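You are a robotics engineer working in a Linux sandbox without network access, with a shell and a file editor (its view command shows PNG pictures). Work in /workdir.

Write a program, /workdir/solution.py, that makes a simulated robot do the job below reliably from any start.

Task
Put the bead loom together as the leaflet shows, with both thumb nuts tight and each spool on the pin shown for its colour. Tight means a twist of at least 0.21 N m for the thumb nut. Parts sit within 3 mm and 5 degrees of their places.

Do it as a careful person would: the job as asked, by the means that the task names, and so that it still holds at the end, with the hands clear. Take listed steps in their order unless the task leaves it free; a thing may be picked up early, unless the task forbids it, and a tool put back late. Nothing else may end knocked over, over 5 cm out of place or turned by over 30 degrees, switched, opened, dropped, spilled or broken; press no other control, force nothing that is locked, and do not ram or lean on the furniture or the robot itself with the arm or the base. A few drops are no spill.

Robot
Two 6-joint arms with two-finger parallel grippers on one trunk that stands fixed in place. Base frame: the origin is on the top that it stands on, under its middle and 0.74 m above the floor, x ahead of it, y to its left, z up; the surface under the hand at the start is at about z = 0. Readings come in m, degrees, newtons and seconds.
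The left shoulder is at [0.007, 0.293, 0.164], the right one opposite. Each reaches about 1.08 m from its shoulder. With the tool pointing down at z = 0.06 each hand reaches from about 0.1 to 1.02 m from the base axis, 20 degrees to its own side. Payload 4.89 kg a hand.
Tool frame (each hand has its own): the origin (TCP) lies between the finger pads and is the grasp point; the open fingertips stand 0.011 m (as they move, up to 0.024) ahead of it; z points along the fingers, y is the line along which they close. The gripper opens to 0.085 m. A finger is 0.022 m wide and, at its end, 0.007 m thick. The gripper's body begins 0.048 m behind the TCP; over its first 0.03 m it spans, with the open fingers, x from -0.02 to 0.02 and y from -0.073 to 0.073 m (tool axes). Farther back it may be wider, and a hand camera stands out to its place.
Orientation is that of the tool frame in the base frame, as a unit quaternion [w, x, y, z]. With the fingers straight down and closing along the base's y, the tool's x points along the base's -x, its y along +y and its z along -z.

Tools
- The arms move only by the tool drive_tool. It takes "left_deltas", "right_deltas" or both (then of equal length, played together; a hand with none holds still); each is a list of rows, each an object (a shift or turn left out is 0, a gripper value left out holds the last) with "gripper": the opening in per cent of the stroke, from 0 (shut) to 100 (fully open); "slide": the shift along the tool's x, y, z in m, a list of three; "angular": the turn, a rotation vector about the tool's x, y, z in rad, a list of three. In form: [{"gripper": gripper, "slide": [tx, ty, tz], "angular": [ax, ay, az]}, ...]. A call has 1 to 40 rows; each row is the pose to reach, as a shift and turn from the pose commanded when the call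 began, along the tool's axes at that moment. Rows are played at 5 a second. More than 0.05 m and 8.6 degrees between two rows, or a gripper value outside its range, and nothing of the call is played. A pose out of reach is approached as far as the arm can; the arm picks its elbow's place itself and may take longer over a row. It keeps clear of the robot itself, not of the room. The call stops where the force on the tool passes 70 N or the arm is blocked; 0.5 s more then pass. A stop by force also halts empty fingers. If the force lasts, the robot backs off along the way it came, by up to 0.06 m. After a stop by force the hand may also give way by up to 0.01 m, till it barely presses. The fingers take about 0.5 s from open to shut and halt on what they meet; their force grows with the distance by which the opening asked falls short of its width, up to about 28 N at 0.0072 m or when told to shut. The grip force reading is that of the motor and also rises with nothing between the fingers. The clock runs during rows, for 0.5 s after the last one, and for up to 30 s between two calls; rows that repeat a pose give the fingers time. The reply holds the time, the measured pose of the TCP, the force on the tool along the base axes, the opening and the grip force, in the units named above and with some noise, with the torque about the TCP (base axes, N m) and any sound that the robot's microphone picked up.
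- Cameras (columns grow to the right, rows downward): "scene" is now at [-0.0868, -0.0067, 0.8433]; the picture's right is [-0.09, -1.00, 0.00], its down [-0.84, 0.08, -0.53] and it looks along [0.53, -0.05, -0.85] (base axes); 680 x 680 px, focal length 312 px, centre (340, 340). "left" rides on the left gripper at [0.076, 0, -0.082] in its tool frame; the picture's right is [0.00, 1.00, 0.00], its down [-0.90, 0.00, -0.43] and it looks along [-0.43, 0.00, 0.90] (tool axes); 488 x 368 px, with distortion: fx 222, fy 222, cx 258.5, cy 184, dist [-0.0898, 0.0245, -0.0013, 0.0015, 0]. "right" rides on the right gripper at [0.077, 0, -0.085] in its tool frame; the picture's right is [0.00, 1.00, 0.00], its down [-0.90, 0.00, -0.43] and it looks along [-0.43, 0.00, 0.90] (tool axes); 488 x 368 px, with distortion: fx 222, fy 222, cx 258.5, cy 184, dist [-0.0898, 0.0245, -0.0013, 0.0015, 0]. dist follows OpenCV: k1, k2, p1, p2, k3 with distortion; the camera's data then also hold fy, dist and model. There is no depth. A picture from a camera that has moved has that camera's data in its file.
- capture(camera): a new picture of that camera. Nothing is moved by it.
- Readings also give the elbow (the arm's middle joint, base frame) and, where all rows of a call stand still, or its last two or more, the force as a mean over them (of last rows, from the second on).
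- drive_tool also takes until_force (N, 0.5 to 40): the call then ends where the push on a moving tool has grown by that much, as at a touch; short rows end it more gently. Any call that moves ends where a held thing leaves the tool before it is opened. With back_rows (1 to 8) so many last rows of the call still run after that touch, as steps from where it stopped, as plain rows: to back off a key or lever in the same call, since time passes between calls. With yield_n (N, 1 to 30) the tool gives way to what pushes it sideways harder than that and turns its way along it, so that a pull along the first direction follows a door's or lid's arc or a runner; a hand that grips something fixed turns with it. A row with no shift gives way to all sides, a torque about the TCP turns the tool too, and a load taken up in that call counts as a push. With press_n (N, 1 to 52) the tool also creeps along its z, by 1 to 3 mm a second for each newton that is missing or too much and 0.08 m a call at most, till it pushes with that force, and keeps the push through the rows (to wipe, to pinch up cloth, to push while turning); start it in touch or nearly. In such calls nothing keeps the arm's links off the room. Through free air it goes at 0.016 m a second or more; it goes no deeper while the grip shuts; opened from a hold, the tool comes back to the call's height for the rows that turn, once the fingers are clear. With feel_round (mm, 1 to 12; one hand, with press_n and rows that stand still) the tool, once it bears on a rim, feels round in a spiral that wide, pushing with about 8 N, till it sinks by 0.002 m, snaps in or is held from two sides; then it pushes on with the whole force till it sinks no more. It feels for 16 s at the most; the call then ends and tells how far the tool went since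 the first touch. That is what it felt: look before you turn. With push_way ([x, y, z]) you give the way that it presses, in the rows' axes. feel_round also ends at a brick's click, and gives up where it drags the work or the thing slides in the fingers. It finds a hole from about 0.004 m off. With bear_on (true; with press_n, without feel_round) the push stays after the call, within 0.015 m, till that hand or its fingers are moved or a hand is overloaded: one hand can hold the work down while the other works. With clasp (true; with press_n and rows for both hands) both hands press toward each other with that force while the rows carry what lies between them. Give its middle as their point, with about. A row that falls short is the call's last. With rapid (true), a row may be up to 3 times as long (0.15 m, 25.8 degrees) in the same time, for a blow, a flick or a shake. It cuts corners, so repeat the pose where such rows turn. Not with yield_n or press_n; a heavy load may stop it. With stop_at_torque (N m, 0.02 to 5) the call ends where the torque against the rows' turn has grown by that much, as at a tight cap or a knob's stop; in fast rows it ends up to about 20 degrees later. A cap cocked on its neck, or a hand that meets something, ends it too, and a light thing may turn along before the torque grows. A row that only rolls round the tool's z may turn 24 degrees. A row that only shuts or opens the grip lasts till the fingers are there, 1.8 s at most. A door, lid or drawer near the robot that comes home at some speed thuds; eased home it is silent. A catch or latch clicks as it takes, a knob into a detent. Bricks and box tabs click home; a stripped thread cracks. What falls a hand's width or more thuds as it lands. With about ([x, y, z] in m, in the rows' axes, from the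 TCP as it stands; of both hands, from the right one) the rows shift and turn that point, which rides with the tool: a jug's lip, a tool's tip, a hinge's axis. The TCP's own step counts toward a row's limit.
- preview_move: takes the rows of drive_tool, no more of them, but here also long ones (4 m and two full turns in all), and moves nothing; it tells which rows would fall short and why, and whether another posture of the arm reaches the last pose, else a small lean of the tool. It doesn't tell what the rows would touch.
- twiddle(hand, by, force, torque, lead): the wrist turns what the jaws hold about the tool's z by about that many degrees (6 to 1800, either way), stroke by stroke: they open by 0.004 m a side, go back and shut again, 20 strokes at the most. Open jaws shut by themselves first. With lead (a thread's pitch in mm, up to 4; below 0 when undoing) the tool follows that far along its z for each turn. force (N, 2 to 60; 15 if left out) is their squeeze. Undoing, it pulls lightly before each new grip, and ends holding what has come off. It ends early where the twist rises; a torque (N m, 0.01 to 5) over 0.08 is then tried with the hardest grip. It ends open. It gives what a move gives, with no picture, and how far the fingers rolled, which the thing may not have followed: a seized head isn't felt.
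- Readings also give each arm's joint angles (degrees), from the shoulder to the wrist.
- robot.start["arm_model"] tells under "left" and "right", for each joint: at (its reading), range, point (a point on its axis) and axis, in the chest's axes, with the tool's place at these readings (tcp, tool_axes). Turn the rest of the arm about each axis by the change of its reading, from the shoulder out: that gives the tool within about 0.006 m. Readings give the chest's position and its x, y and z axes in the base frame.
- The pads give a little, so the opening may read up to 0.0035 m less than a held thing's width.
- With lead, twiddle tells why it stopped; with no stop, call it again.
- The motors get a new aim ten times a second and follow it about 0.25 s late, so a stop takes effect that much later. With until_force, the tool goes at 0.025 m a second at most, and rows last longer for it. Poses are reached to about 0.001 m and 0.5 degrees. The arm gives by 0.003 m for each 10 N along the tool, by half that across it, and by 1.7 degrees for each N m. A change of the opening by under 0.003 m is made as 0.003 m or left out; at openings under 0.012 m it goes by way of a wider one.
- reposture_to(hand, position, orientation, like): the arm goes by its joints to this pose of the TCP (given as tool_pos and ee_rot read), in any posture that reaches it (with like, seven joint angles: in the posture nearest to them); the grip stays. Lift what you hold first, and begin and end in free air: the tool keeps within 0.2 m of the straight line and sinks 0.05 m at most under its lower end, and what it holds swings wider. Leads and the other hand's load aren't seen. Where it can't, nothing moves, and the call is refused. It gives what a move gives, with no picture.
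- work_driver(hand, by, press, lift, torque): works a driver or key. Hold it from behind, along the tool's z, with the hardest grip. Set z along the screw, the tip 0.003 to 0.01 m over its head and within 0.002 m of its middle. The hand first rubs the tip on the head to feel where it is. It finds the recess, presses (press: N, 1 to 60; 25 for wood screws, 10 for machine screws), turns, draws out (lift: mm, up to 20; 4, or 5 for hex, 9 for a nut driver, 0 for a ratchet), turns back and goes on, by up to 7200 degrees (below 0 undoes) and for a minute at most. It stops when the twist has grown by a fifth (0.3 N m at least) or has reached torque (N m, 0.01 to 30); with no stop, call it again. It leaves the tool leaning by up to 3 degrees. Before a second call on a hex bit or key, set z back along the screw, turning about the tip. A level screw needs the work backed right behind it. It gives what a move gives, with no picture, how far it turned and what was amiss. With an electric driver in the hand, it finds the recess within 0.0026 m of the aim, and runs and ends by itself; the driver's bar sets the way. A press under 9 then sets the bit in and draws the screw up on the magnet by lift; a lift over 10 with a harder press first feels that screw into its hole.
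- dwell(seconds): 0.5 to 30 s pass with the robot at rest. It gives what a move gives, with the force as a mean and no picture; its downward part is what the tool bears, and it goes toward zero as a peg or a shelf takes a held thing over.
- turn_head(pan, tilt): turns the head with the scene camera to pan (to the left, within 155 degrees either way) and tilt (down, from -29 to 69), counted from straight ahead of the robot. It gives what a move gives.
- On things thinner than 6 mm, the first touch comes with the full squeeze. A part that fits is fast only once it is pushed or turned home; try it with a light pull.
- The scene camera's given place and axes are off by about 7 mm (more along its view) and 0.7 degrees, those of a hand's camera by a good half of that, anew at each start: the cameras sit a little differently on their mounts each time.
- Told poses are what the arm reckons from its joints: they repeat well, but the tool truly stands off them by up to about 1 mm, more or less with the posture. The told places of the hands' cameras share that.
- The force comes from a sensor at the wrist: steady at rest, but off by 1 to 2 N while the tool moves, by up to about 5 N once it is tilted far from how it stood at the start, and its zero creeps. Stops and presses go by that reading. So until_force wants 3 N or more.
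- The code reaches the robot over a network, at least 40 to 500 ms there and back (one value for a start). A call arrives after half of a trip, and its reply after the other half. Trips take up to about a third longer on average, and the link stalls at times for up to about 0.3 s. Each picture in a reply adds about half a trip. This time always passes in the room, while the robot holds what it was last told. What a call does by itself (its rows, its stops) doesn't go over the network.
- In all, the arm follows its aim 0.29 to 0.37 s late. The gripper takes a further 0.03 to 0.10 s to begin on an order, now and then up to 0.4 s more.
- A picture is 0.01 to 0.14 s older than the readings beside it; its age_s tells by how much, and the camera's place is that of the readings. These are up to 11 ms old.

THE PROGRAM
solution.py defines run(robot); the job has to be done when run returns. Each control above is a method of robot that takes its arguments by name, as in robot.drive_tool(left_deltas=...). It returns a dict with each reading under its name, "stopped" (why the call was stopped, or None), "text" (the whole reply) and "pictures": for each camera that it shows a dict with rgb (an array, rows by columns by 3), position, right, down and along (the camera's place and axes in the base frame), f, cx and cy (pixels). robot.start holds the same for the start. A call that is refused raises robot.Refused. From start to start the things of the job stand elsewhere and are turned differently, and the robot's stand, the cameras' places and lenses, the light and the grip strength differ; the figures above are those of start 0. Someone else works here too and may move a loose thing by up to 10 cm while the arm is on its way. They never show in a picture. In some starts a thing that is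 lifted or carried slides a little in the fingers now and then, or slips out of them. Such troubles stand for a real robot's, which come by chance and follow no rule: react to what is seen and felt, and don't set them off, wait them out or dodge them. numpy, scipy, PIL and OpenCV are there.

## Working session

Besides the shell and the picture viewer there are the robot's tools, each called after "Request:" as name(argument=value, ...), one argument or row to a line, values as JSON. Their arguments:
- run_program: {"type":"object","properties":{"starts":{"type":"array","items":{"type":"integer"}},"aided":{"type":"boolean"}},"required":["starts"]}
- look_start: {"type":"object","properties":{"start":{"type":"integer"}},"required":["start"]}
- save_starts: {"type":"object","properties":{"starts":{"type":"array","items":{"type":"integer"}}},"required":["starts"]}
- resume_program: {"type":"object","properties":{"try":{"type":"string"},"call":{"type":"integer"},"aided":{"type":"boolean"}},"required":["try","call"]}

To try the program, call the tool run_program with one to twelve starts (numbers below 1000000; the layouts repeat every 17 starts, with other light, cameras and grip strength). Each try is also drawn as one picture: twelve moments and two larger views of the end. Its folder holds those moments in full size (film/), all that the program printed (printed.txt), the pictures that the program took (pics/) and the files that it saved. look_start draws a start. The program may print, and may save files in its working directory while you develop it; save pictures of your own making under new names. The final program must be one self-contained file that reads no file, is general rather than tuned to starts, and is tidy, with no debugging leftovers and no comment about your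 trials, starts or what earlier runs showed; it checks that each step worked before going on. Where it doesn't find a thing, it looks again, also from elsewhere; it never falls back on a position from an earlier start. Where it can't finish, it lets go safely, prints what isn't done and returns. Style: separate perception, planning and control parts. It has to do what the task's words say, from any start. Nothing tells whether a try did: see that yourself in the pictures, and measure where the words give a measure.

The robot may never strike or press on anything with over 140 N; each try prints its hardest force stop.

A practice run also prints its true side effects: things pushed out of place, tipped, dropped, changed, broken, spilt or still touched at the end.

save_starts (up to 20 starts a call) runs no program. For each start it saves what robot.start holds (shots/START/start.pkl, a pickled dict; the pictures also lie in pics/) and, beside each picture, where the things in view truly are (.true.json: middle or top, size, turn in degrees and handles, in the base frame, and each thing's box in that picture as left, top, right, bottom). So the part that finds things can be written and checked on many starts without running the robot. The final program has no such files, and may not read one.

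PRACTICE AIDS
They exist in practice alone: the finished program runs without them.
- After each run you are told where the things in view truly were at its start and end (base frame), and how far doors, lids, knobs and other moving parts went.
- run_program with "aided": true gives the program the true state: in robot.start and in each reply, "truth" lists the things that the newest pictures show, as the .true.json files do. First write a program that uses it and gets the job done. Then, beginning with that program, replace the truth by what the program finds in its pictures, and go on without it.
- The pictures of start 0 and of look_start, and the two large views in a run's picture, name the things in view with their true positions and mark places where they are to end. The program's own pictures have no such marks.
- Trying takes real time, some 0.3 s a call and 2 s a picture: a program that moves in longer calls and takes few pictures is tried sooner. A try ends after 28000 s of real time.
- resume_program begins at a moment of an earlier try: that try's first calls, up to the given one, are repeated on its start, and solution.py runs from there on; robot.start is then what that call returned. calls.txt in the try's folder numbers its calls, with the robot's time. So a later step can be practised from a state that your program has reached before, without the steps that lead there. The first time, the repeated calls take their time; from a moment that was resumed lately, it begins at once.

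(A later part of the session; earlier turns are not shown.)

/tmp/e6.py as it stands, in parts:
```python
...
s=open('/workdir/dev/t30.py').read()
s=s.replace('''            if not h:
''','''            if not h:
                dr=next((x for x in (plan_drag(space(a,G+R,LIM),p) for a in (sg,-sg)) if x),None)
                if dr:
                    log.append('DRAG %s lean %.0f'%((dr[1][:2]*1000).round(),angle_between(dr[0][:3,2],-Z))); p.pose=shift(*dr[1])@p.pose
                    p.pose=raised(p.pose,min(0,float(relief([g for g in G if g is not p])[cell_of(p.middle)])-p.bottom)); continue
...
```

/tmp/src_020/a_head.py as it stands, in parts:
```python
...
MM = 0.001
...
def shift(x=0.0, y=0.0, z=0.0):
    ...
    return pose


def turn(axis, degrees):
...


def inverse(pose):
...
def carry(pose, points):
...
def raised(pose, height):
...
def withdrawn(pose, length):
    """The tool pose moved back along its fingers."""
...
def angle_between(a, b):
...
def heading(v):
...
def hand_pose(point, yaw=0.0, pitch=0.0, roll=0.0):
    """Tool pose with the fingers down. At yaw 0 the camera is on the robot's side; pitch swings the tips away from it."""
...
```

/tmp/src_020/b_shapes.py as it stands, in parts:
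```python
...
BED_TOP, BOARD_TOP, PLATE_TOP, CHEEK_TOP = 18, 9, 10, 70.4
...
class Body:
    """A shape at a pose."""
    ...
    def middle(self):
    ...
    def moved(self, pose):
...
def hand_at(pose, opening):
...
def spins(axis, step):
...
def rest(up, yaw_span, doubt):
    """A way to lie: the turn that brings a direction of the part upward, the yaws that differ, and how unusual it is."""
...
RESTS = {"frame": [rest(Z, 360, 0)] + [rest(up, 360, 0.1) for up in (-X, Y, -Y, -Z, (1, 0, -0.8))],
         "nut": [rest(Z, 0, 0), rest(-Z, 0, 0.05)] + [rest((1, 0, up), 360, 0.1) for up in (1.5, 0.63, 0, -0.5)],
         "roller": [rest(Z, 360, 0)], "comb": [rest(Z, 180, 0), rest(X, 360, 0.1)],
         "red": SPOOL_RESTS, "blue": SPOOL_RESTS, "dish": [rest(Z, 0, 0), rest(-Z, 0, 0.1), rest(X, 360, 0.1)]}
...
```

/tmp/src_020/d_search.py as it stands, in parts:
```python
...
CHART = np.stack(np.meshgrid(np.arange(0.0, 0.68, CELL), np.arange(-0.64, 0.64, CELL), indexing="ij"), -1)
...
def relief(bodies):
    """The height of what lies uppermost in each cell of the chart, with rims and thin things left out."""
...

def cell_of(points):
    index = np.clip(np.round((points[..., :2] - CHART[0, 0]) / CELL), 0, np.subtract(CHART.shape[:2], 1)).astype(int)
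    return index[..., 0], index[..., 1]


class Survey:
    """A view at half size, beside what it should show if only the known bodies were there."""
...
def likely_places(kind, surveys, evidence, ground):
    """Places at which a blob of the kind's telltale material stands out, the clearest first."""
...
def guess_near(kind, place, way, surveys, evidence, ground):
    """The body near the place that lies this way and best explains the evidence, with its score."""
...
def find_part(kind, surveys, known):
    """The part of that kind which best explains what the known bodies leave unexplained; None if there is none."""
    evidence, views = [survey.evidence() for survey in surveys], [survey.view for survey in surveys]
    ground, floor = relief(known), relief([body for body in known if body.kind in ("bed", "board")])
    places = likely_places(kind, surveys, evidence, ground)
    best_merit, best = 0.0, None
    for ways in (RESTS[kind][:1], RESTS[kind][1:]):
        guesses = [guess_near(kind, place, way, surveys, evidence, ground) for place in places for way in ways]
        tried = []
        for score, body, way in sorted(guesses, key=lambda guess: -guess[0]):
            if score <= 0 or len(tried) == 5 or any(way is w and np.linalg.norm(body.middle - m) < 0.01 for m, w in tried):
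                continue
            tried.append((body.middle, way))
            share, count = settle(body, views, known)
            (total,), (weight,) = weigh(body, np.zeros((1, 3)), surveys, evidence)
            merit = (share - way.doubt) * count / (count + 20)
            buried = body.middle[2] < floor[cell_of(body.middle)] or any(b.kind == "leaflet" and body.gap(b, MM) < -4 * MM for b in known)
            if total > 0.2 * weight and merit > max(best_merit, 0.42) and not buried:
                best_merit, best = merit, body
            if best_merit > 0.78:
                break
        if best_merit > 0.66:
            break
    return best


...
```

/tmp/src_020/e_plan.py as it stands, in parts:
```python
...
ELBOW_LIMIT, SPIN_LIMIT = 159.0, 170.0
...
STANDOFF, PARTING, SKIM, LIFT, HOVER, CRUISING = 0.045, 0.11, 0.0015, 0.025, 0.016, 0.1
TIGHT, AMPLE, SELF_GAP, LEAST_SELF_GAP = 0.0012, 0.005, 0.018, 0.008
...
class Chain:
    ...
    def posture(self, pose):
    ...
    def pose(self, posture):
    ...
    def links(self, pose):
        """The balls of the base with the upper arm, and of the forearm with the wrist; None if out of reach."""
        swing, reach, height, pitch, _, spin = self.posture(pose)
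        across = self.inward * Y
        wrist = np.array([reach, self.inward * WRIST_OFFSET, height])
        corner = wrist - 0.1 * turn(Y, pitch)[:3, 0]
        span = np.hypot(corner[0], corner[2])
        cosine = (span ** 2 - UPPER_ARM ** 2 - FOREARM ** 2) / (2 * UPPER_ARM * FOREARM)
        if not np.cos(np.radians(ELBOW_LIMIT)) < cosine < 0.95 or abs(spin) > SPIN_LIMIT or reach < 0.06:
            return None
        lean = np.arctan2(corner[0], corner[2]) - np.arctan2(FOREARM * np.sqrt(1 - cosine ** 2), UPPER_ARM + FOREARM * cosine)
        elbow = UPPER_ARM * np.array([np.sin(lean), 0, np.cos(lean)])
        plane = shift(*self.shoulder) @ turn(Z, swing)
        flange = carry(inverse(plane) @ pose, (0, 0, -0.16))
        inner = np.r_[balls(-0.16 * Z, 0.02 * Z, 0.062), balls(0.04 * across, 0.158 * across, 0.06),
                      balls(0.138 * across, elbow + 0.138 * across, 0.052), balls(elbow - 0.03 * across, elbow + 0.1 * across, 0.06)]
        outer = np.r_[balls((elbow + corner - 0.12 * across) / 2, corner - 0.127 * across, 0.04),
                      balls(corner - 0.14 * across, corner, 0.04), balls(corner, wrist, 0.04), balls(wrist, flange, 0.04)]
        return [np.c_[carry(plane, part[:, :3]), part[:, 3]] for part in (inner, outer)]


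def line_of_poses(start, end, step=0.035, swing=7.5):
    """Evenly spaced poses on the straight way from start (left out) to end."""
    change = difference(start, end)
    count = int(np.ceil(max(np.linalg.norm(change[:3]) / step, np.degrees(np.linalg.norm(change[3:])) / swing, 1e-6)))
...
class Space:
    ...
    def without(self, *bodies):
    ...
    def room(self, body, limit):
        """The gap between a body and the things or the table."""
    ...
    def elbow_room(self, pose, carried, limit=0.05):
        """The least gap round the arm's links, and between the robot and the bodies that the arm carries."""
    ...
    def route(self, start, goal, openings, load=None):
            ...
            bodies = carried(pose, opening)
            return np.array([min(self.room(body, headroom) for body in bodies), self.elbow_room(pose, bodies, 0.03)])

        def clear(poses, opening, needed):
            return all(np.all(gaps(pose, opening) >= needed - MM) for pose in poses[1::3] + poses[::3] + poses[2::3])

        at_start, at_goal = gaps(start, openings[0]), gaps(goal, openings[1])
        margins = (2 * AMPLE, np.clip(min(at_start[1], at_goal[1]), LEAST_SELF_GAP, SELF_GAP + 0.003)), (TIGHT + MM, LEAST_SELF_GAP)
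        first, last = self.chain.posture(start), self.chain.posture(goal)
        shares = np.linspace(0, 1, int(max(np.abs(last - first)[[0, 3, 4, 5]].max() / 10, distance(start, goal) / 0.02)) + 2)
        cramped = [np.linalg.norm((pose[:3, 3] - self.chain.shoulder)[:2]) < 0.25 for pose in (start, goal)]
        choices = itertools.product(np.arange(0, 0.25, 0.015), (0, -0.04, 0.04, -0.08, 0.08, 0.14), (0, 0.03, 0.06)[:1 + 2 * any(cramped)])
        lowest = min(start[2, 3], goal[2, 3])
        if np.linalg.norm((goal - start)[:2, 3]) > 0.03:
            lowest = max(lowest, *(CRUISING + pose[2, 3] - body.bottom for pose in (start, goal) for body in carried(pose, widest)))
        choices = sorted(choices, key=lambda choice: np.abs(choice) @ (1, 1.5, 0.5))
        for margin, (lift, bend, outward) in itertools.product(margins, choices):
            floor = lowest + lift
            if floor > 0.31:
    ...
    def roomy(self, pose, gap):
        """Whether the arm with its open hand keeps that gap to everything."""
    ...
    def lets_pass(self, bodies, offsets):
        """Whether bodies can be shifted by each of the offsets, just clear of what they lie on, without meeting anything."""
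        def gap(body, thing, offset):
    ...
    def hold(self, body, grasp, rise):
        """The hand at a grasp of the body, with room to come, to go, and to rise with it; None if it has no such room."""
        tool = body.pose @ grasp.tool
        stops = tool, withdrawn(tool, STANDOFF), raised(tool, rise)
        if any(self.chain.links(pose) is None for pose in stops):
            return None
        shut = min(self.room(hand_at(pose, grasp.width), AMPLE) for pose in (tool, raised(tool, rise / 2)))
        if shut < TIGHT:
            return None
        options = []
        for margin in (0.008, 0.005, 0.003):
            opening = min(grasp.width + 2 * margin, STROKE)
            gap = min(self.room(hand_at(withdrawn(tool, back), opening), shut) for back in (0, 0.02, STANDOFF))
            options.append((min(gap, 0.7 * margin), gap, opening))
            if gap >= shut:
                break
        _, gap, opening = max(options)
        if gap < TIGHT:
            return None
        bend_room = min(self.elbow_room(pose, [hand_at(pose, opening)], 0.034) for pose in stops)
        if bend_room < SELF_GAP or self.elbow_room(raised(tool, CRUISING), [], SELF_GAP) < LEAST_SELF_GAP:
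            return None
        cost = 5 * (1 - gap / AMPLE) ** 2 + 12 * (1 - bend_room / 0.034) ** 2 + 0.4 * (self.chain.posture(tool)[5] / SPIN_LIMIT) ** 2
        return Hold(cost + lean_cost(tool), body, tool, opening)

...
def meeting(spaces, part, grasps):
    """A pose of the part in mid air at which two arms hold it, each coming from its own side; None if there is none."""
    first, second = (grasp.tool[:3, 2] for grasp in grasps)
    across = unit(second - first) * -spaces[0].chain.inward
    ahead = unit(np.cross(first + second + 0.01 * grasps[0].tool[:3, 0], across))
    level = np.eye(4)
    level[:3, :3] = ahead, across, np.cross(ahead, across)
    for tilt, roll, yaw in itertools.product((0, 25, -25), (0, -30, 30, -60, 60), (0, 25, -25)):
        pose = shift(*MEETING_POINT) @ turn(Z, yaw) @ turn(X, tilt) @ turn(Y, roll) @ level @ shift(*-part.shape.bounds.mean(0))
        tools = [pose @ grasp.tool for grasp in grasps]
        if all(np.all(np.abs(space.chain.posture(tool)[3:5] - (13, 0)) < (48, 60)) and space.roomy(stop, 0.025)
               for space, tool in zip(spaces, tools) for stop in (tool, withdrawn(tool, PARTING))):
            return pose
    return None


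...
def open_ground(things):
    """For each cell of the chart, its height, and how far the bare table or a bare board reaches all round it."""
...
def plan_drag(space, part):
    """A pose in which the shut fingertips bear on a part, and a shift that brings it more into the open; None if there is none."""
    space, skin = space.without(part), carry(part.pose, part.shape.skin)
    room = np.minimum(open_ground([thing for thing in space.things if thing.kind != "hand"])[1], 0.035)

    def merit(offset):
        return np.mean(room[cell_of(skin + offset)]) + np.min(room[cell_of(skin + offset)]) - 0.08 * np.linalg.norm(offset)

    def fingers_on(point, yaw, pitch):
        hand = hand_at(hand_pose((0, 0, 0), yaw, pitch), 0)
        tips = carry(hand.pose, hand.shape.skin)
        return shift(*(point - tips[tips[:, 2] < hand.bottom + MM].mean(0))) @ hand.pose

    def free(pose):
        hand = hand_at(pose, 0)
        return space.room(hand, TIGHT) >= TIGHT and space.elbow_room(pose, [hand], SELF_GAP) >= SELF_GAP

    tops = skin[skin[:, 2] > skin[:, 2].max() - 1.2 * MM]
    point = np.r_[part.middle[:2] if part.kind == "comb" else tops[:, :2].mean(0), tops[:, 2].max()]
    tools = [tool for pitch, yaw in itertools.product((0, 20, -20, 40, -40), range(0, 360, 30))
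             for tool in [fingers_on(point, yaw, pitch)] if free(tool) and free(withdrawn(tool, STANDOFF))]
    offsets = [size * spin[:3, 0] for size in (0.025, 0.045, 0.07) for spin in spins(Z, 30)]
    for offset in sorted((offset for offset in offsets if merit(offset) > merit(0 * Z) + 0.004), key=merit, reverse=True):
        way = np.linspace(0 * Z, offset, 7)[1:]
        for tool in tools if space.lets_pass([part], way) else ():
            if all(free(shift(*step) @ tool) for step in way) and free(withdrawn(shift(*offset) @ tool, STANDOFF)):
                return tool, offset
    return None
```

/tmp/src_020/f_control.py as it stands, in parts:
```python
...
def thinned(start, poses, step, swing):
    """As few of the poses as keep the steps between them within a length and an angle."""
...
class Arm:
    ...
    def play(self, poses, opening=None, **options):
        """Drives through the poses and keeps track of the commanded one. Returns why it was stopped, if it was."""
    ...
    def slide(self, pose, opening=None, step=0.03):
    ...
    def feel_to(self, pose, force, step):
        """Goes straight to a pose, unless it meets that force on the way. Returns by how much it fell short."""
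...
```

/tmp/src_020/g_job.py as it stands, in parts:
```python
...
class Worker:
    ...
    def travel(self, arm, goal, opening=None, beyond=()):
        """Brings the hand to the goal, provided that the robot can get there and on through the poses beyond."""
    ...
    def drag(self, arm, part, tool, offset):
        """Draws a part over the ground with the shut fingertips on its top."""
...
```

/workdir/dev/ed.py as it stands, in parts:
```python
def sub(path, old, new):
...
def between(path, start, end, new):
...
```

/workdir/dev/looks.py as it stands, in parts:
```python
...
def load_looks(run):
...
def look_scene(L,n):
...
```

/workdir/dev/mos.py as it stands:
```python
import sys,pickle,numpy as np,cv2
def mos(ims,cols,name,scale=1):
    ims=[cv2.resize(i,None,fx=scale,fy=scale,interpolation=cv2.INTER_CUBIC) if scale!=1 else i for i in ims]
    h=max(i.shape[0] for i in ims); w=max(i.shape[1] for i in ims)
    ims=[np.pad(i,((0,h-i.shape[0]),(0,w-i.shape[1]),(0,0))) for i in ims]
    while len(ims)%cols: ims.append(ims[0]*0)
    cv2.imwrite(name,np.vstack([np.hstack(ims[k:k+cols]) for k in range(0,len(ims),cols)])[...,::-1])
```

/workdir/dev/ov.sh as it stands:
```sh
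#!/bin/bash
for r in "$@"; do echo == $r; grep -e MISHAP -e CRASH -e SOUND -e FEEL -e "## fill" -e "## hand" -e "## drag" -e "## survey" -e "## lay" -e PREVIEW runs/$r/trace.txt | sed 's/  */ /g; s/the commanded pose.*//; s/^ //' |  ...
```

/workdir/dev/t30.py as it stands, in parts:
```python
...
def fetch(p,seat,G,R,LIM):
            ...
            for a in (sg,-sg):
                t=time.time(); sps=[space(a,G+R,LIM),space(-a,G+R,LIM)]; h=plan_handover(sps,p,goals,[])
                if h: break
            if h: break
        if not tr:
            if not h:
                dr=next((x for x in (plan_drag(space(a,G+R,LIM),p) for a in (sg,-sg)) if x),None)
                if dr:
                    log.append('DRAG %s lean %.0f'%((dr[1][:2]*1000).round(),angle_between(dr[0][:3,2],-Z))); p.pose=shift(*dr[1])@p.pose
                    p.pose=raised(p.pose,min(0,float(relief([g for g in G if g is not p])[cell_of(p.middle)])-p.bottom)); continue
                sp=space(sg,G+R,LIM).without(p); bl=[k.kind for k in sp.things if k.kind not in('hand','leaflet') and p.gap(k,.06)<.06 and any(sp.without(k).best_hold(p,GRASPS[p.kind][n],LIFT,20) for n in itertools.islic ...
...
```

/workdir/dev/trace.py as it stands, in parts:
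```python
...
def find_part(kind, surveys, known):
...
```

```bash
cd /workdir; python3 /tmp/nl.py 020 comb 2>&1 | sed 's/array//; s/  */ /g; s/np.float64//g' | cut -c1-150; echo; python3 /tmp/nl.py 020 roller 2>&1 | sed 's/array//; s/  */ /g; s/np.float64//g' | cut -c1-150
```

```text
67 298 comb dev [336. 334. 152.] (([337., 332., 25.]), 0) [' comb (336.6,331.3,8.9 y91.9 t0.0) (0.7250781655']
67 320 comb dev [250. 166. 152.] (([238., 233., 12.]), 90) [' comb (238.1,248.7,11.9 y48.8 t90.0) (0.56222587']
67 368 comb dev [ 403. -120. 137.] (([ 372., -122., 16.]), 0) [' comb (371.8,-121.7,0.0 y94.2 t0.0) (0.584626257']
67 390 comb dev [ 310. -106. 151.] (([370., -23., 3.]), 90) [' comb (359.7,-10.6,2.9 y-106.0 t90.0) (0.7563095']
67 471 comb dev [247. 122. 151.] (([244., 126., 44.]), 9) [' comb (278.7,264.4,11.9 y-77.9 t90.0) (0.7437684']
69 558 comb dev [ 218. -150. 152.] (([ 217., -151., 88.]), 0) [' comb (217.7,-149.7,72.7 y93.9 t0.0) (0.61722582']
69 582 comb dev [216. 108. 150.] (([198., 90., 61.]), 78) [' comb (205.4,79.6,59.8 y3.4 t77.1) (0.5729004144']
74 286 comb dev [ 300. -196. 151.] (([ 296., -217., 3.]), 90) [' comb (297.6,-201.5,2.9 y-17.4 t90.0) (0.5994521']
74 517 comb dev [331. 196. 151.] (([330., 198., 25.]), 0) [' comb (330.5,197.2,8.8 y86.8 t0.0) (0.7723331451']
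74 539 comb dev [305. 139. 151.] (([323., 253., 12.]), 90) [' comb (326.3,237.0,11.9 y-174.6 t90.0) (0.772576']
74 569 comb real [326. 83. 166.] (([359., 20., 14.]), 95) [' comb (361.3,1.0,12.1 y-6.9 t85.9) (0.6041663885']
74 630 comb dev [ 364. -111. 152.] (([ 365., -111., 16.]), 0) [' comb None None']
74 661 comb dev [334. 1. 152.] (([353., -11., 13.]), 106) [' comb (340.6,-1.4,18.1 y-5.0 t73.8) (0.772416770']
76 297 comb dev [ 354. -287. 151.] (([ 339., -268., 3.]), 90) [' comb None None']
76 321 comb dev [434. 204. 136.] (([449., 206., 12.]), 90) [' comb (436.8,194.9,11.7 y105.7 t90.0) (0.6743868']
76 372 comb dev [ 333. -159. 151.] (([ 367., -131., 3.]), 90) [' comb (377.4,-127.9,2.9 y147.1 t90.0) (0.6024166']
76 680 comb dev [200. 126. 151.] (([200., 126., 16.]), 0) [' comb None None']
80 259 comb dev [316. 217. 152.] (([316., 217., 25.]), 0) [' comb (315.9,217.0,8.9 y97.4 t0.0) (0.7931551337']
80 281 comb dev [276. 146. 151.] (([306., 197., 12.]), 90) [' comb (291.3,202.2,11.9 y-147.4 t90.0) (0.822887']
80 341 comb dev [ 355. -367. 150.] (([ 378., -367., 15.]), 78) [' comb (380.5,-352.0,11.7 y-151.5 t90.0) (0.66453']
80 360 comb real [ 426. -373. 50.] (([ 382., -353., 12.]), 90) [' comb None None']
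80 382 comb dev [ 282. -142. 151.] (([ 282., -142., 88.]), 0) [' comb (286.7,-141.4,72.7 y103.3 t0.0) (0.6871225']
80 430 comb real [ 411. -362. 60.] (([ 392., -340., 12.]), 90) [' comb (396.9,-325.5,11.6 y-90.8 t90.0) (0.542819']

67 97 roller dev [232. 178. 144.] (([219., 211., 33.]), 152) [' roller (218.6,210.4,33.4 y15.5 t14.1) (0.713605']
67 119 roller dev [220. 198. 141.] (([231., 200., 36.]), 135) [' roller (230.4,199.1,36.6 y-3.4 t17.1) (0.716222']
67 141 roller dev [224. 195. 140.] (([197., 167., 39.]), 99) [' roller (196.1,166.2,39.5 y-167.5 t0.0) (0.76156']
67 182 roller dev [258. 140. 144.] (([297., 127., 27.]), 81) [' roller (297.3,126.2,28.3 y95.7 t15.3) (0.744228']
67 208 roller dev [ 308. -211. 144.] (([ 307., -211., 21.]), 9) [' roller (306.6,-211.1,20.7 y94.2 t0.0) (0.769498']
67 230 roller dev [ 261. -136. 143.] (([ 331., -172., 12.]), 152) [' roller (330.8,-172.0,11.5 y95.9 t0.0) (0.742647']
69 97 roller dev [219. 131. 143.] (([221., 133., 99.]), 9) [' roller None None']
69 121 roller dev [201. 120. 143.] (([221., 134., 99.]), 9) [' roller (228.6,74.4,39.5 y97.2 t0.0) (0.76376336']
69 164 roller dev [207. 132. 146.] (([199., 189., 20.]), 153) [' roller (198.5,189.2,20.6 y-120.0 t0.0) (0.79482']
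69 186 roller dev [202. 163. 143.] (([198., 158., 16.]), 98) [' roller (197.0,157.7,14.8 y96.1 t5.9) (0.7893497']
69 243 roller dev [252. 113. 144.] (([266., 130., 54.]), 69) [' roller None None']
69 489 roller real [321. 18. 53.] (([322., 18., 12.]), 8) [' roller (321.0,18.3,11.5 y-110.9 t0.0) (0.818512']
69 514 roller dev [281. -88. 142.] (([284., -75., 26.]), 50) [' roller (283.3,-74.7,27.4 y83.1 t16.7) (0.802614']
74 97 roller dev [280. 121. 143.] (([280., 122., 68.]), 9) [' roller (279.1,121.8,68.2 y-94.9 t0.0) (0.789441']
74 121 roller dev [ 326. -292. 142.] (([ 325., -293., 21.]), 9) [' roller (324.8,-292.7,20.5 y88.6 t0.0) (0.769452']
74 143 roller dev [ 321. -277. 142.] (([ 321., -255., 21.]), 113) [' roller (320.5,-254.9,20.6 y88.9 t0.0) (0.784770']
74 165 roller dev [ 289. -205. 143.] (([ 278., -341., 21.]), 166) [' roller (278.1,-341.2,20.4 y70.0 t0.0) (0.700366']
74 187 roller dev [ 292. -229. 143.] (([ 284., -227., 12.]), 149) [' roller (284.0,-226.8,11.5 y88.9 t0.0) (0.771390']
74 243 roller dev [ 308. -165. 143.] (([371., -90., 12.]), 164) [' roller (371.1,-89.8,11.5 y-49.9 t0.0) (0.821997']
76 96 roller dev [296. 192. 142.] (([298., 193., 21.]), 9) [' roller (298.4,192.5,20.4 y-174.5 t0.0) (0.72115']
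76 118 roller dev [279. 72. 144.] (([279., 74., 68.]), 27) [' roller (279.1,73.2,68.0 y90.7 t1.7) (0.80161732']
76 142 roller dev [ 366. -342. 143.] (([ 366., -342., 21.]), 8) [' roller (366.2,-342.1,20.8 y-88.7 t0.0) (0.80219']
76 164 roller dev [ 295. -231. 144.] (([ 304., -232., 99.]), 9) [' roller None None']
80 124 roller dev [334. 298. 143.] (([323., 158., 17.]), 85) [' roller (323.4,157.8,18.1 y77.8 t6.9) (0.7417538']
80 146 roller dev [297. 142. 151.] (([299., 142., 17.]), 71) [' roller (299.3,141.5,16.9 y-144.6 t6.2) (0.81917']
80 168 roller dev [244. 122. 134.] (([233., 122., 97.]), 15) [' roller None None']
80 192 roller dev [245. 100. 143.] (([232., 122., 97.]), 12) [' roller (272.0,76.8,39.4 y80.1 t0.0) (0.76985192']
```

```bash
cd /workdir; cat /tmp/t40.py; grep -n "board" dev/lib.py dev/data.py | cut -c1-200; for r in 74 76; do dev/ov.sh 020_start$r | grep -n -e "cannot be gripped" -e drag | head -5; done
```

```text
import sys; sys.argv=['x','0','0']; exec(open('/workdir/dev/t30.py').read()); exec(open('/workdir/dev/looks.py').read().split('\n',1)[1])
L=load_looks('019_start62'); v,K,held=look_scene(L,510)
R=[Body('collar',shift(.06,y,0)) for y in (-.42,.42)]; LIM=np.array([(-.15,-.66,-1),(.58,.58,.66)])
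p=[k for k in K if k.kind=='dish'][0]; sp=space(-1,K+R,LIM).without(p)
T=L[510]['tool']@shift(0,0,STANDOFF); ld=Body('dish',inverse(T)@p.pose)
for dz in np.arange(0,.12,.01):
    P=raised(T,dz); bs=[hand_at(P,.048),ld.moved(P@ld.pose)]
    print('%.0f'%(dz*1000),[(min(sp.things,key=lambda t:b.gap(t,.05)).kind,round(1000*sp.room(b,.05),1)) for b in bs],round(1000*sp.elbow_room(P,bs,.05)))
dev/lib.py:38:_BS={1:board_shape(1),-1:board_shape(-1)}
dev/lib.py:41:    if kind=='board' and shape is None:
dev/data.py:10:    if n=='parts board': return Body('board',flat_pose(c[0],c[1],0,yaw))
dev/data.py:30:for _s,_b in BOARDS.items(): EXTRA.setdefault(_s,[]).append(_t('parts board',[_b[0],_b[1],.009],_b[2]))
15:   196 298 ## drag
19:   295 506 MISHAP the comb cannot be gripped where it lies
20:   399 638 MISHAP the comb cannot be gripped where it lies
23:   600 1043 ## drag
25:   628 1106 MISHAP the comb cannot be gripped where it lies
28:   700 1229 MISHAP the comb cannot be gripped where it lies
```

```bash
cd /workdir; python3 - <<'E'
exec(open('/workdir/dev/ed.py').read())
sub('e_plan.py','''        first, last = self.chain.posture(start), self.chain.posture(goal)
''','''        first, last = self.chain.posture(start), self.chain.posture(goal)
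        first[5] = np.clip(first[5], 0.1 - SPIN_LIMIT, SPIN_LIMIT - 0.1)
''')
sub('e_plan.py','''        if any(self.chain.links(pose) is None for pose in stops):
            return None
''','''        if not self.chain.passes(stops):
            return None
''')
sub('e_plan.py','''        return [np.c_[carry(plane, part[:, :3]), part[:, 3]] for part in (inner, outer)]
''','''        return [np.c_[carry(plane, part[:, :3]), part[:, 3]] for part in (inner, outer)]

    def passes(self, poses):
        """Whether nearby poses are all in reach, with no end stop of the wrist between them."""
        return all(self.links(pose) for pose in poses) and np.ptp([self.posture(pose)[5] for pose in poses]) < 180
''')
sub('e_plan.py','''        tools = [pose @ grasp.tool for grasp in grasps]
        if all(np.all(np.abs(space.chain.posture(tool)[3:5] - (13, 0)) < (48, 60)) and space.roomy(stop, 0.025)
               for space, tool in zip(spaces, tools) for stop in (tool, withdrawn(tool, PARTING))):
            return pose
''','''        ways = [(pose @ grasp.tool, withdrawn(pose @ grasp.tool, PARTING)) for grasp in grasps]
        if all(np.all(np.abs(space.chain.posture(stops[0])[3:5] - (13, 0)) < (48, 60)) and space.chain.passes(stops)
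               and all(space.roomy(stop, 0.025) for stop in stops) for space, stops in zip(spaces, ways)):
            return pose
''')
sub('e_plan.py','''    offsets = [size * spin[:3, 0] for size in (0.025, 0.045, 0.07) for spin in spins(Z, 30)]
''','''    sizes = (0.025, 0.045) if abs(part.bottom - BOARD_TOP * MM) < 0.003 else (0.025, 0.045, 0.07, 0.1, 0.13)
    offsets = [size * (turn(Z, heading(part.pose[:3, 1])) @ spin)[:3, 0] for size in sizes for spin in spins(Z, 15)]
''')
E
cat dev/ed.py
cat > /tmp/t51.py <<'E'
import sys; A=sys.argv[1:]; sys.argv=['x','0','0']; exec(open('/workdir/dev/t30.py').read()); exec(open('/workdir/dev/looks.py').read().split('\n',1)[1])
R=[Body('collar',shift(.06,y,0)) for y in (-.42,.42)]; LIM=np.array([(-.15,-.66,-1),(.58,.62,.66)])
for a in A:
    run,n,x,y=a.split(':'); L=load_looks(run); n=min(k for k in L if k>=int(n)); v,K,held=look_scene(L,n)
    p=min([k for k in K if k.kind=='comb'],key=lambda k:np.linalg.norm(k.middle[:2]*1000-(int(x),int(y))))
    print(a,n,(p.middle*1000).round(),round(heading(p.pose[:3,1])),[(k.kind,round(1000*p.gap(k,.05))) for k in K if k is not p and p.gap(k,.05)<.05])
    for sg in (1,-1):
        t=time.time(); d=plan_drag(space(sg,K+R,LIM),p); print('  ',sg,d and ((d[1]*1000).round(),round(angle_between(d[0][:3,2],-Z))),round(time.time()-t))
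    if os.environ.get('PIC'):
        h=relief(K); im=np.clip(h*4000,0,255).astype(np.uint8); im=np.dstack([im]*3); c=cell_of(carry(p.pose,p.shape.skin)); im[c]=(0,0,255)
        cv2.imwrite('/tmp/a_%s.png'%run[-2:],cv2.resize(im[::-1,::-1],None,fx=2,fy=2,interpolation=0))
E
PIC=1 python3 /tmp/t51.py 020_start74:300:296:-217 020_start76:630:339:-268
```

```text
def sub(path, old, new):
    path='/workdir/src/'+path; s=open(path).read(); assert s.count(old)==1,(path,old[:60],s.count(old)); open(path,'w').write(s.replace(old,new))
def between(path, start, end, new):
    path='/workdir/src/'+path; s=open(path).read(); assert s.count(start)==1,(path,start,s.count(start)); a=s.index(start); b=s.index(end,a+1) if end else len(s); open(path,'w').write(s[:a]+new+s[b:])
020_start74:300:296:-217 301 [ 296. -217.    3.] 174 [('bed', 2), ('board', 4), ('nut', 31), ('frame', 14)]
   1 None 0
   -1 None 0
020_start76:630:339:-268 632 [ 340. -269.    3.] -174 [('bed', 8), ('board', 3), ('nut', 38), ('frame', 15)]
   1 None 0
   -1 (array([70.,  8.,  0.]), 0) 0
```

```bash
cd /workdir; python3 -c "
import cv2,numpy as np
cv2.imwrite('/tmp/a.png',np.vstack([cv2.imread('/tmp/a_74.png')[60:300],cv2.imread('/tmp/a_76.png')[60:300]]))"
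```

```text
(no output)
```

View /tmp/a.png

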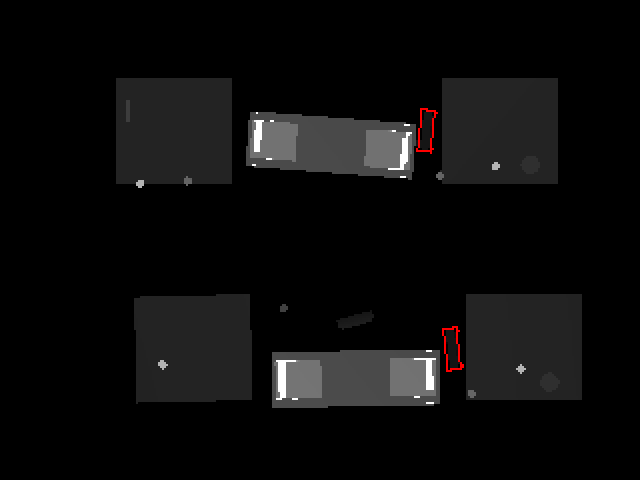

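```bash
cd /workdir; cat > /tmp/t52.py <<'E'
import sys; sys.argv=['x']; exec(open('/tmp/t51.py').read())
L=load_looks('020_start74'); v,K,held=look_scene(L,301); part=min([k for k in K if k.kind=='comb'],key=lambda k:k.middle[1]); sp=space(-1,K+R,LIM).without(part)
skin=carry(part.pose,part.shape.skin); room=np.minimum(open_ground([t for t in sp.things if t.kind!='hand'])[1],.035)
def merit(o): return np.mean(room[cell_of(skin+o)])+np.min(room[cell_of(skin+o)])-.08*np.linalg.norm(o)
for s in (.025,.045,.07,.1,.13):
    for a in (-30,-15,0,15,30,165,180,195):
        o=s*(turn(Z,heading(part.pose[:3,1])+180+a))[:3,0]; print('%3.0f%s'%(1000*(merit(o)-merit(0*Z)),' ' if sp.lets_pass([part],np.linspace(0*Z,o,7)[1:]) else 'x'),end=' ')
    print(s)
print([ (k.kind,(k.pose[:2,3]*1000).round(),round(heading(k.pose[:3,0]))) for k in K if k.kind in('leaflet','board','bed')])
E
python3 /tmp/t52.py
```

```text
-10x  -7x  -0   -2x  -2x  -7x  -3   -4  0.025
-10x -11x  -1   -1x  -2x -12x -10  -12x 0.045
-12x -14x  -8x  11x   3x -17x -11  -13x 0.07
-10x -19x -15x  -7x  -6x -14x  -6  -10x 0.1
-15x -24x -23x -17x -15x -10x  -0   -9x 0.13
[('bed', array([268., -24.]), -94), ('board', array([295., 290.]), 90), ('board', array([ 295., -360.]), 90), ('leaflet', array([432., -35.]), 1)]
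```

```bash
cd /workdir; python3 - <<'E'
exec(open('/workdir/dev/ed.py').read())
between('e_plan.py','def plan_drag(',None,'''def plan_drag(space, part):
    """A pose in which the shut fingertips bear on a part, and shifts that lead it more into the open; None if there are none.

    The way may first run along the part's length, out of a gap. On a board, which has small pegs, it stays short.
    """
    space, skin = space.without(part), carry(part.pose, part.shape.skin)
    room = np.minimum(open_ground([thing for thing in space.things if thing.kind != "hand"])[1], 0.035)

    def merit(way):
        rooms = room[cell_of(skin + way[-1])]
        return np.mean(rooms) + np.min(rooms) - 0.06 * np.sum(np.linalg.norm(np.diff(way, axis=0), axis=1))

    def fingers_on(point, yaw, pitch):
        hand = hand_at(hand_pose((0, 0, 0), yaw, pitch), 0)
        tips = carry(hand.pose, hand.shape.skin)
        return shift(*(point - tips[tips[:, 2] < hand.bottom + MM].mean(0))) @ hand.pose

    def free(pose):
        hand = hand_at(pose, 0)
        return space.room(hand, TIGHT) >= TIGHT and space.elbow_room(pose, [hand], SELF_GAP) >= SELF_GAP

    tops = skin[skin[:, 2] > skin[:, 2].max() - 1.2 * MM]
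    point = np.r_[part.middle[:2] if part.kind == "comb" else tops[:, :2].mean(0), tops[:, 2].max()]
    tools = [tool for pitch, yaw in itertools.product((0, 20, -20, 40, -40), range(0, 360, 30))
             for tool in [fingers_on(point, yaw, pitch)] if free(tool) and free(withdrawn(tool, STANDOFF))]
    directions = [(turn(Z, heading(part.pose[:3, 1])) @ spin)[:3, 0] for spin in spins(Z, 15)]
    runs, sizes = ((0,), (0.025, 0.045)) if abs(part.bottom - BOARD_TOP * MM) < 0.003 else ((0, -0.04, 0.04, -0.07, 0.07), (0.025, 0.045, 0.07))
    starts = [np.linspace(0 * Z, run * directions[0], 3 if run else 1) for run in runs]
    ways = [np.r_[start[:-1], start[-1] + np.linspace(0 * Z, size * direction, 7)]
            for start in starts if space.lets_pass([part], start) for size in sizes for direction in directions]
    for way in sorted((way for way in ways if merit(way) > merit(starts[0]) + 0.004), key=merit, reverse=True):
        for tool in tools if space.lets_pass([part], way) else ():
            if all(free(shift(*step) @ tool) for step in way) and free(withdrawn(shift(*way[-1]) @ tool, STANDOFF)):
                return tool, way
    return None
''')
between('g_job.py','    def drag(self','    def spin_down','''    def drag(self, arm, part, tool, way):
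        """Draws a part over the ground, through the given shifts, with the shut fingertips on its top."""
        self.active = arm
        self.travel(arm, withdrawn(tool, STANDOFF), 0)
        arm.slide(withdrawn(tool, 0.015))
        if arm.feel_to(withdrawn(tool, -0.005), 3, 1.2 * MM) > 1.5 * MM:
            arm.play([arm.aim] * 3 + thinned(arm.aim, [shift(*step) @ arm.aim for step in way[1:]], 4 * MM, 5), press_n=6, push_way=arm.downward)
            part.pose = shift(*way[-1]) @ part.pose
        arm.slide(withdrawn(raised(arm.aim, 0.003), STANDOFF), step=0.015)

''')
E
sed -i 's/(d\[1\]\*1000).round()/(d[1][[2,-1]]*1000).round().tolist()/' /tmp/t51.py; sed -i "s/(dr\[1\]\[:2\]\*1000)/(dr[1][-1][:2]*1000)/; s/shift(\*dr\[1\])/shift(*dr[1][-1])/" dev/t30.py
python3 /tmp/t51.py 020_start74:300:296:-217 020_start76:630:339:-268; grep -A6 "## drag" runs/020_start*/trace.txt | grep -e "until_force" | sed 's/  */ /g' | cut -c1-170
```

```text
020_start74:300:296:-217 301 [ 296. -217.    3.] 174 [('bed', 2), ('board', 4), ('nut', 31), ('frame', 14)]
   1 None 0
   -1 None 0
020_start76:630:339:-268 632 [ 340. -269.    3.] -174 [('bed', 8), ('board', 3), ('nut', 38), ('frame', 15)]
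   1 None 0
   -1 ([[40.0, 4.0, 0.0], [60.0, 19.0, 0.0]], 0) 0
runs/020_start67/trace.txt-342 562 play l 17 {'until_force': 3} (238.6,232.9,38.7 y-120.0 t0.2) e [ 0.19 -0.01 0.06] F [-0.8 0.3 -0.1] Tz 0.01 op 0.0 stopped in row..ose 
runs/020_start69/trace.txt-199 392 play l 17 {'until_force': 3} (253.7,169.9,56.2 y59.8 t40.1) e [ 0.34 -0.16 -0.03] F [ 0.8 -0.2 -1.4] Tz -0.06 op 0.0 stopped in row..os
runs/020_start69/trace.txt-595 1458 play l 17 {'until_force': 3} (198.9,93.4,108.6 y-30.0 t0.3) e [-0.25 -0.09 -0.04] F [ 0.4 0.8 -0.4] Tz 0.00 op 0.0 
runs/020_start74/trace.txt-200 335 play r 18 {'until_force': 3} (284.5,-226.6,46.5 y-89.8 t0.1) e [ 0.17 0.12 -0.04] F [-0.4 -0.4 1.2] Tz 0.04 op 0.0 stopped in row..ose 
runs/020_start76/trace.txt-604 1064 play r 17 {'until_force': 3} (367.5,-129.2,29.4 y-179.7 t0.3) e [ 0.01 0.27 -0. ] F [1.2 0.3 0.2] Tz -0.04 op 0.0 stopped in row..ose 
```

```bash
cd /workdir; cat >> /tmp/t52.py <<'E'
d0=turn(Z,heading(part.pose[:3,1]))[:3,0]
for run in (-.025,-.04,-.07):
  st=np.linspace(0*Z,run*d0,3); print(run,sp.lets_pass([part],st))
  for s in (.025,.045,.07):
    for a in (-15,0,15,30,45,60,90):
        o=s*(turn(Z,heading(part.pose[:3,1])+180+a))[:3,0]; way=np.r_[st[:-1],st[-1]+np.linspace(0*Z,o,7)]
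        print('%3.0f%s'%(1000*(merit(way[-1])-merit(0*Z)),' ' if sp.lets_pass([part],way) else 'x'),end=' ')
    print(s)
E
python3 /tmp/t52.py | tail -12
```

```text
-0.025 True
 -9x  -1x  -2x  -1x  -0x  -1x  -4x 0.025
-13x  -8x  10x   8x  -1x  -2x  -7x 0.045
-18x -14x  -7x  -5x   0x   0x  -8x 0.07
-0.04 True
-10x  -7x   4x   4x   4x  -0x  -1x 0.025
-16x -11x  -6x  -3x   6x   2x  -4x 0.045
-21x -18x -12x  -9x  -6x  -5x  -5x 0.07
-0.07 False
-17x -14x -11x  -9x  -6x  -4x   7x 0.025
-22x -19x -15x -12x  -9x  -6x   5x 0.045
-26x -26x -22x -20x -16x -12x  -1x 0.07
```

```bash
cd /workdir; python3 - <<'E'
exec(open('/workdir/dev/ed.py').read())
between('e_plan.py','    directions = [(turn(Z, heading(part','    for way in sorted(','''    along, on_board = turn(Z, heading(part.pose[:3, 1])), abs(part.bottom - BOARD_TOP * MM) < 0.003
    starts = [np.zeros((1, 3))]
    for run in () if on_board else (-0.04, 0.04, -0.07, 0.07):
        runs = (np.linspace(0 * Z, run * (along @ turn(Z, angle))[:3, 0], 5) for angle in (0, 4, -4, 8, -8))
        starts += itertools.islice((start for start in runs if space.lets_pass([part], start)), 1)
    ways = [np.r_[start[:-1], start[-1] + np.linspace(0 * Z, size * (along @ spin)[:3, 0], 7)]
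            for start in starts for size in (0.025, 0.045, 0.07)[:3 - on_board] for spin in spins(Z, 15)]
''')
sub('e_plan.py','on_board = turn(Z, heading(part.pose[:3, 1])), abs(part.bottom - BOARD_TOP * MM) < 0.003','on_board = turn(Z, heading(part.pose[:3, 1])), bool(abs(part.bottom - BOARD_TOP * MM) < 0.003)')
sub('d_search.py','''    ground, floor = relief(known), relief([body for body in known if body.kind in ("bed", "board")])
    places = likely_places(kind, surveys, evidence, ground)
    best_merit, best = 0.0, None
    for ways in (RESTS[kind][:1], RESTS[kind][1:]):
        guesses = [guess_near(kind, place, way, surveys, evidence, ground) for place in places for way in ways]
''','''    ground, floor = relief(known), relief([body for body in known if body.kind in ("bed", "board")])
    best_merit, best = 0.0, None
    for level, ways in ((ground, RESTS[kind][:1]), (ground, RESTS[kind][1:]), (perches(known), RESTS[kind][:2])):
        places = likely_places(kind, surveys, evidence, level)
        guesses = [guess_near(kind, place, way, surveys, evidence, level) for place in places for way in ways]
''')
sub('d_search.py','''def cell_of(points):''','''def perches(bodies):
    """For each cell of the chart, the height at which a part would lie across the cheeks of a frame; zero away from them."""
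    heights = np.zeros(CHART.shape[:2])
    for frame in (body for body in bodies if body.kind == "frame" and body.pose[2, 2] > 0.99):
        x, y, _ = np.moveaxis(carry(inverse(frame.pose), np.dstack([CHART, heights])), -1, 0)
        heights[(np.abs(x - 0.024) < 0.05) & (np.abs(y) < 0.085)] = frame.pose[2, 3] + CHEEK_TOP * MM
    return heights


def cell_of(points):''')
sub('b_shapes.py','''"roller": [rest(Z, 360, 0)], "comb"''','''"roller": [rest(Z, 360, 0), rest((0, 0.35, 1), 360, 0.1), rest((0, 0.8, 1), 360, 0.1)],
         "comb"''')
E
python3 /tmp/t51.py 020_start74:300:296:-217 020_start76:630:339:-268; grep -n 'RESTS' src/*.py | cut -c1-170
```

```text
020_start74:300:296:-217 301 [ 296. -217.    3.] 174 [('bed', 2), ('board', 4), ('nut', 31), ('frame', 14)]
   1 None 0
   -1 None 0
020_start76:630:339:-268 632 [ 340. -269.    3.] -174 [('bed', 8), ('board', 3), ('nut', 38), ('frame', 15)]
   1 None 1
   -1 ([[20.0, 2.0, 0.0], [60.0, 19.0, 0.0]], 0) 0
src/b_shapes.py:291:SPOOL_RESTS = [rest(Z, 0, 0), rest(X, 180, 0.05)]
src/b_shapes.py:292:RESTS = {"frame": [rest(Z, 360, 0)] + [rest(up, 360, 0.1) for up in (-X, Y, -Y, -Z, (1, 0, -0.8))],
src/b_shapes.py:296:         "red": SPOOL_RESTS, "blue": SPOOL_RESTS, "dish": [rest(Z, 0, 0), rest(-Z, 0, 0.1), rest(X, 360, 0.1)]}
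src/d_search.py:270:    up = max((pose[:3, :3] @ way.turn[2, :3] for pose in poses for way in RESTS[body.kind]), key=lambda way_up: way_up[2])
src/d_search.py:338:    for level, ways in ((ground, RESTS[kind][:1]), (ground, RESTS[kind][1:]), (perches(known), RESTS[kind][:2])):
src/d_search.py:511:        glances = [(part, *glance(part, views, self.visible)) for kind in RESTS for part in self.loose(kind)]
src/e_plan.py:393:    ways = [way for way in RESTS[body.kind] if np.abs(way.turn[2]).max() > 0.99 and way.turn[2, 2] > body.pose[2, 2] - 0.5]
```

```bash
cd /workdir; cat >> /tmp/t52.py <<'E'
print('--')
for a in (0,2,4,6,8,10):
    o=-.07*turn(Z,heading(part.pose[:3,1])+a)[:3,0]
    print(a,[[(t.kind,round(1000*part.moved(shift(*(s*o+SKIM*Z))@part.pose).gap(t,.005),1)) for t in sp.things if t.kind in('bed','board') and t.pose[1,3]<0] for s in (.25,.5,1)])
E
python3 /tmp/t52.py | tail -6
```

```text
0 [[('bed', 2.3), ('board', 2.4)], [('bed', 2.7), ('board', 0.7)], [('bed', 5.0), ('board', -2.7)]]
2 [[('bed', 1.7), ('board', 3.0)], [('bed', 1.5), ('board', 1.9)], [('bed', 5.0), ('board', -0.3)]]
4 [[('bed', 1.1), ('board', 3.6)], [('bed', 0.2), ('board', 3.1)], [('bed', 5.0), ('board', 2.2)]]
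6 [[('bed', 0.5), ('board', 4.2)], [('bed', -1.0), ('board', 4.3)], [('bed', 5.0), ('board', 4.6)]]
8 [[('bed', -0.1), ('board', 4.8)], [('bed', -2.2), ('board', 5.0)], [('bed', 5.0), ('board', 5.0)]]
10 [[('bed', -0.7), ('board', 5.0)], [('bed', -3.4), ('board', 5.0)], [('bed', 5.0), ('board', 5.0)]]
```

```bash
cd /workdir; cat > /tmp/t53.py <<'E'
import sys; sys.argv=['x']; exec(open('/tmp/t51.py').read())
L=load_looks('020_start74'); v,K,held=look_scene(L,301); part=min([k for k in K if k.kind=='comb'],key=lambda k:k.middle[1]); sp=space(-1,K+R,LIM)
s=open('/workdir/src/e_plan.py').read(); s=s[s.index('def plan_drag'):]
s=s.replace("    for way in sorted(","    print(len(tools),len(starts),[(round(1000*(merit(w)-merit(starts[0]))),(w[-1]*1000).round(),space.lets_pass([part],w)) for w in sorted(ways,key=merit)[-25:]])\n    for way in sorted(")
exec(s); plan_drag(sp,part)
E
python3 /tmp/t53.py | sed 's/array//g; s/  */ /g'
```

```text
8 4 [(1, ([ 5., -50., 0.]), False), (1, ([ 35., -49., 0.]), False), (3, ([66., 33., 0.]), False), (4, ([-41., -57., 0.]), False), (4, ([64., 29., 0.]), False), (4, ([-58., -62., 0.]), False), (4, ([-139., 14., 0.]), True), (5, ([59., 12., 0.]), False), (5, ([63., 6., 0.]), False), (5, ([64., 0., 0.]), False), (7, ([75., 25., 0.]), False), (8, ([-41., -57., 0.]), False), (9, ([ 44., -54., 0.]), False), (13, ([69., 11., 0.]), False), (14, ([-47., -66., 0.]), False), (15, ([-11., -60., 0.]), False), (16, ([ 51., -73., 0.]), False), (19, ([ -1., -61., 0.]), False), (23, ([ 29., -64., 0.]), False), (25, ([-28., -65., 0.]), False), (28, ([-25., -66., 0.]), False), (31, ([ 15., -69., 0.]), False), (33, ([ 11., -69., 0.]), False), (33, ([ -7., -70., 0.]), False), (36, ([ 33., -74., 0.]), False)]
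```

```bash
cd /workdir; python3 - <<'E'
exec(open('/workdir/dev/ed.py').read())
sub('e_plan.py','for size in (0.025, 0.045, 0.07)[:3 - on_board]','for size in (0.012, 0.025, 0.045, 0.07)[:4 - on_board]')
E
python3 /tmp/t51.py 020_start74:300:296:-217 020_start76:630:339:-268
cat > /tmp/t54.py <<'E'
import sys; A=sys.argv[1:]; exec(open('/workdir/dev/looks.py').read())
for a in A:
    run,n,kind=a.split(':'); L=load_looks(run); ns=[k for k in L if k>int(n)][:3]; V=[look_scene(L,k)[0] for k in ns]; K=look_scene(L,ns[0])[1]
    t=time.time(); b=find_part(kind,[Survey(v,K) for v in V],K)
    print(a,ns,[k.kind for k in K].count(kind),b and ((b.middle*1000).round(1),round(angle_between(b.pose[:3,1],Z))),round(time.time()-t))
E
python3 /tmp/t54.py 020_start69:97:roller 020_start69:243:roller 020_start76:164:roller 020_start80:168:roller 020_start74:630:comb 020_start76:680:comb 020_start76:297:comb 020_start67:119:roller 020_start67:182:roller 020_start80:146:roller
```

```text
020_start74:300:296:-217 301 [ 296. -217.    3.] 174 [('bed', 2), ('board', 4), ('nut', 31), ('frame', 14)]
   1 None 0
   -1 None 0
020_start76:630:339:-268 632 [ 340. -269.    3.] -174 [('bed', 8), ('board', 3), ('nut', 38), ('frame', 15)]
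   1 None 1
   -1 ([[35.0, 4.0, 0.0], [62.0, 17.0, 0.0]], 0) 0
020_start69:97:roller [100, 103, 106] 1 (array([220.7, 133.5,  98.9]), 89) 3
020_start69:243:roller [246, 249, 252] 1 None 13
020_start76:164:roller [167, 170, 173] 1 (array([ 303.5, -232.3,   99.8]), 90) 11
020_start80:168:roller [171, 174, 177] 1 (array([233.2, 121.7,  95.2]), 90) 3
020_start74:630:comb [633, 636, 639] 1 (array([ 364.4, -111.2,   15.7]), 90) 5
020_start76:680:comb [683, 686, 689] 1 None 4
020_start76:297:comb [300, 303, 306] 1 None 4
020_start67:119:roller [122, 125, 128] 1 (array([230.4, 199.1,  36.6]), 107) 3
020_start67:182:roller [187, 190, 193] 1 (array([296.4, 126.1,  28.7]), 72) 8
020_start80:146:roller [149, 152, 155] 1 (array([299.3, 141.5,  16.9]), 95) 3
```

```bash
cd /workdir; python3 /tmp/t53.py | sed 's/array//g; s/  */ /g' | tr ')' '\n' | grep -B2 True | tr '\n' ' '; echo; cat dev/see.py | head -20; python3 dev/see.py 020_start69:246 020_start69:249 020_start69:252 020_start76:683
```

```text
, False , (4, ([-139., 14., 0.] , True 
exec(open('/workdir/dev/looks.py').read())
# see.py run:n ...   believed scene before the fit; env S scale, C columns, B box "x0,y0,x1,y1" in flipped px, K kinds
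ims=[]; S=float(os.environ.get('S',1.5)); box=os.environ.get('B'); kinds=os.environ.get('K')
for a in sys.argv[1:]:
    run,n=a.split(':'); L=load_looks(run); v,K,held=look_scene(L,int(n)); K+= [held] if held else []
    im=draw(v,[b for b in K if b.kind!='leaflet' and (not kinds or b.kind in kinds.split(','))],K,S=S,gain=float(os.environ.get('G',1)))
    if box: x0,y0,x1,y1=(int(int(t)*S) for t in box.split(',')); im=im[y0:y1,x0:x1].copy()
    cv2.putText(im,a,(5,15),0,.5,(255,255,0)); ims.append(im)
save(ims,int(os.environ.get('C',2)))
```

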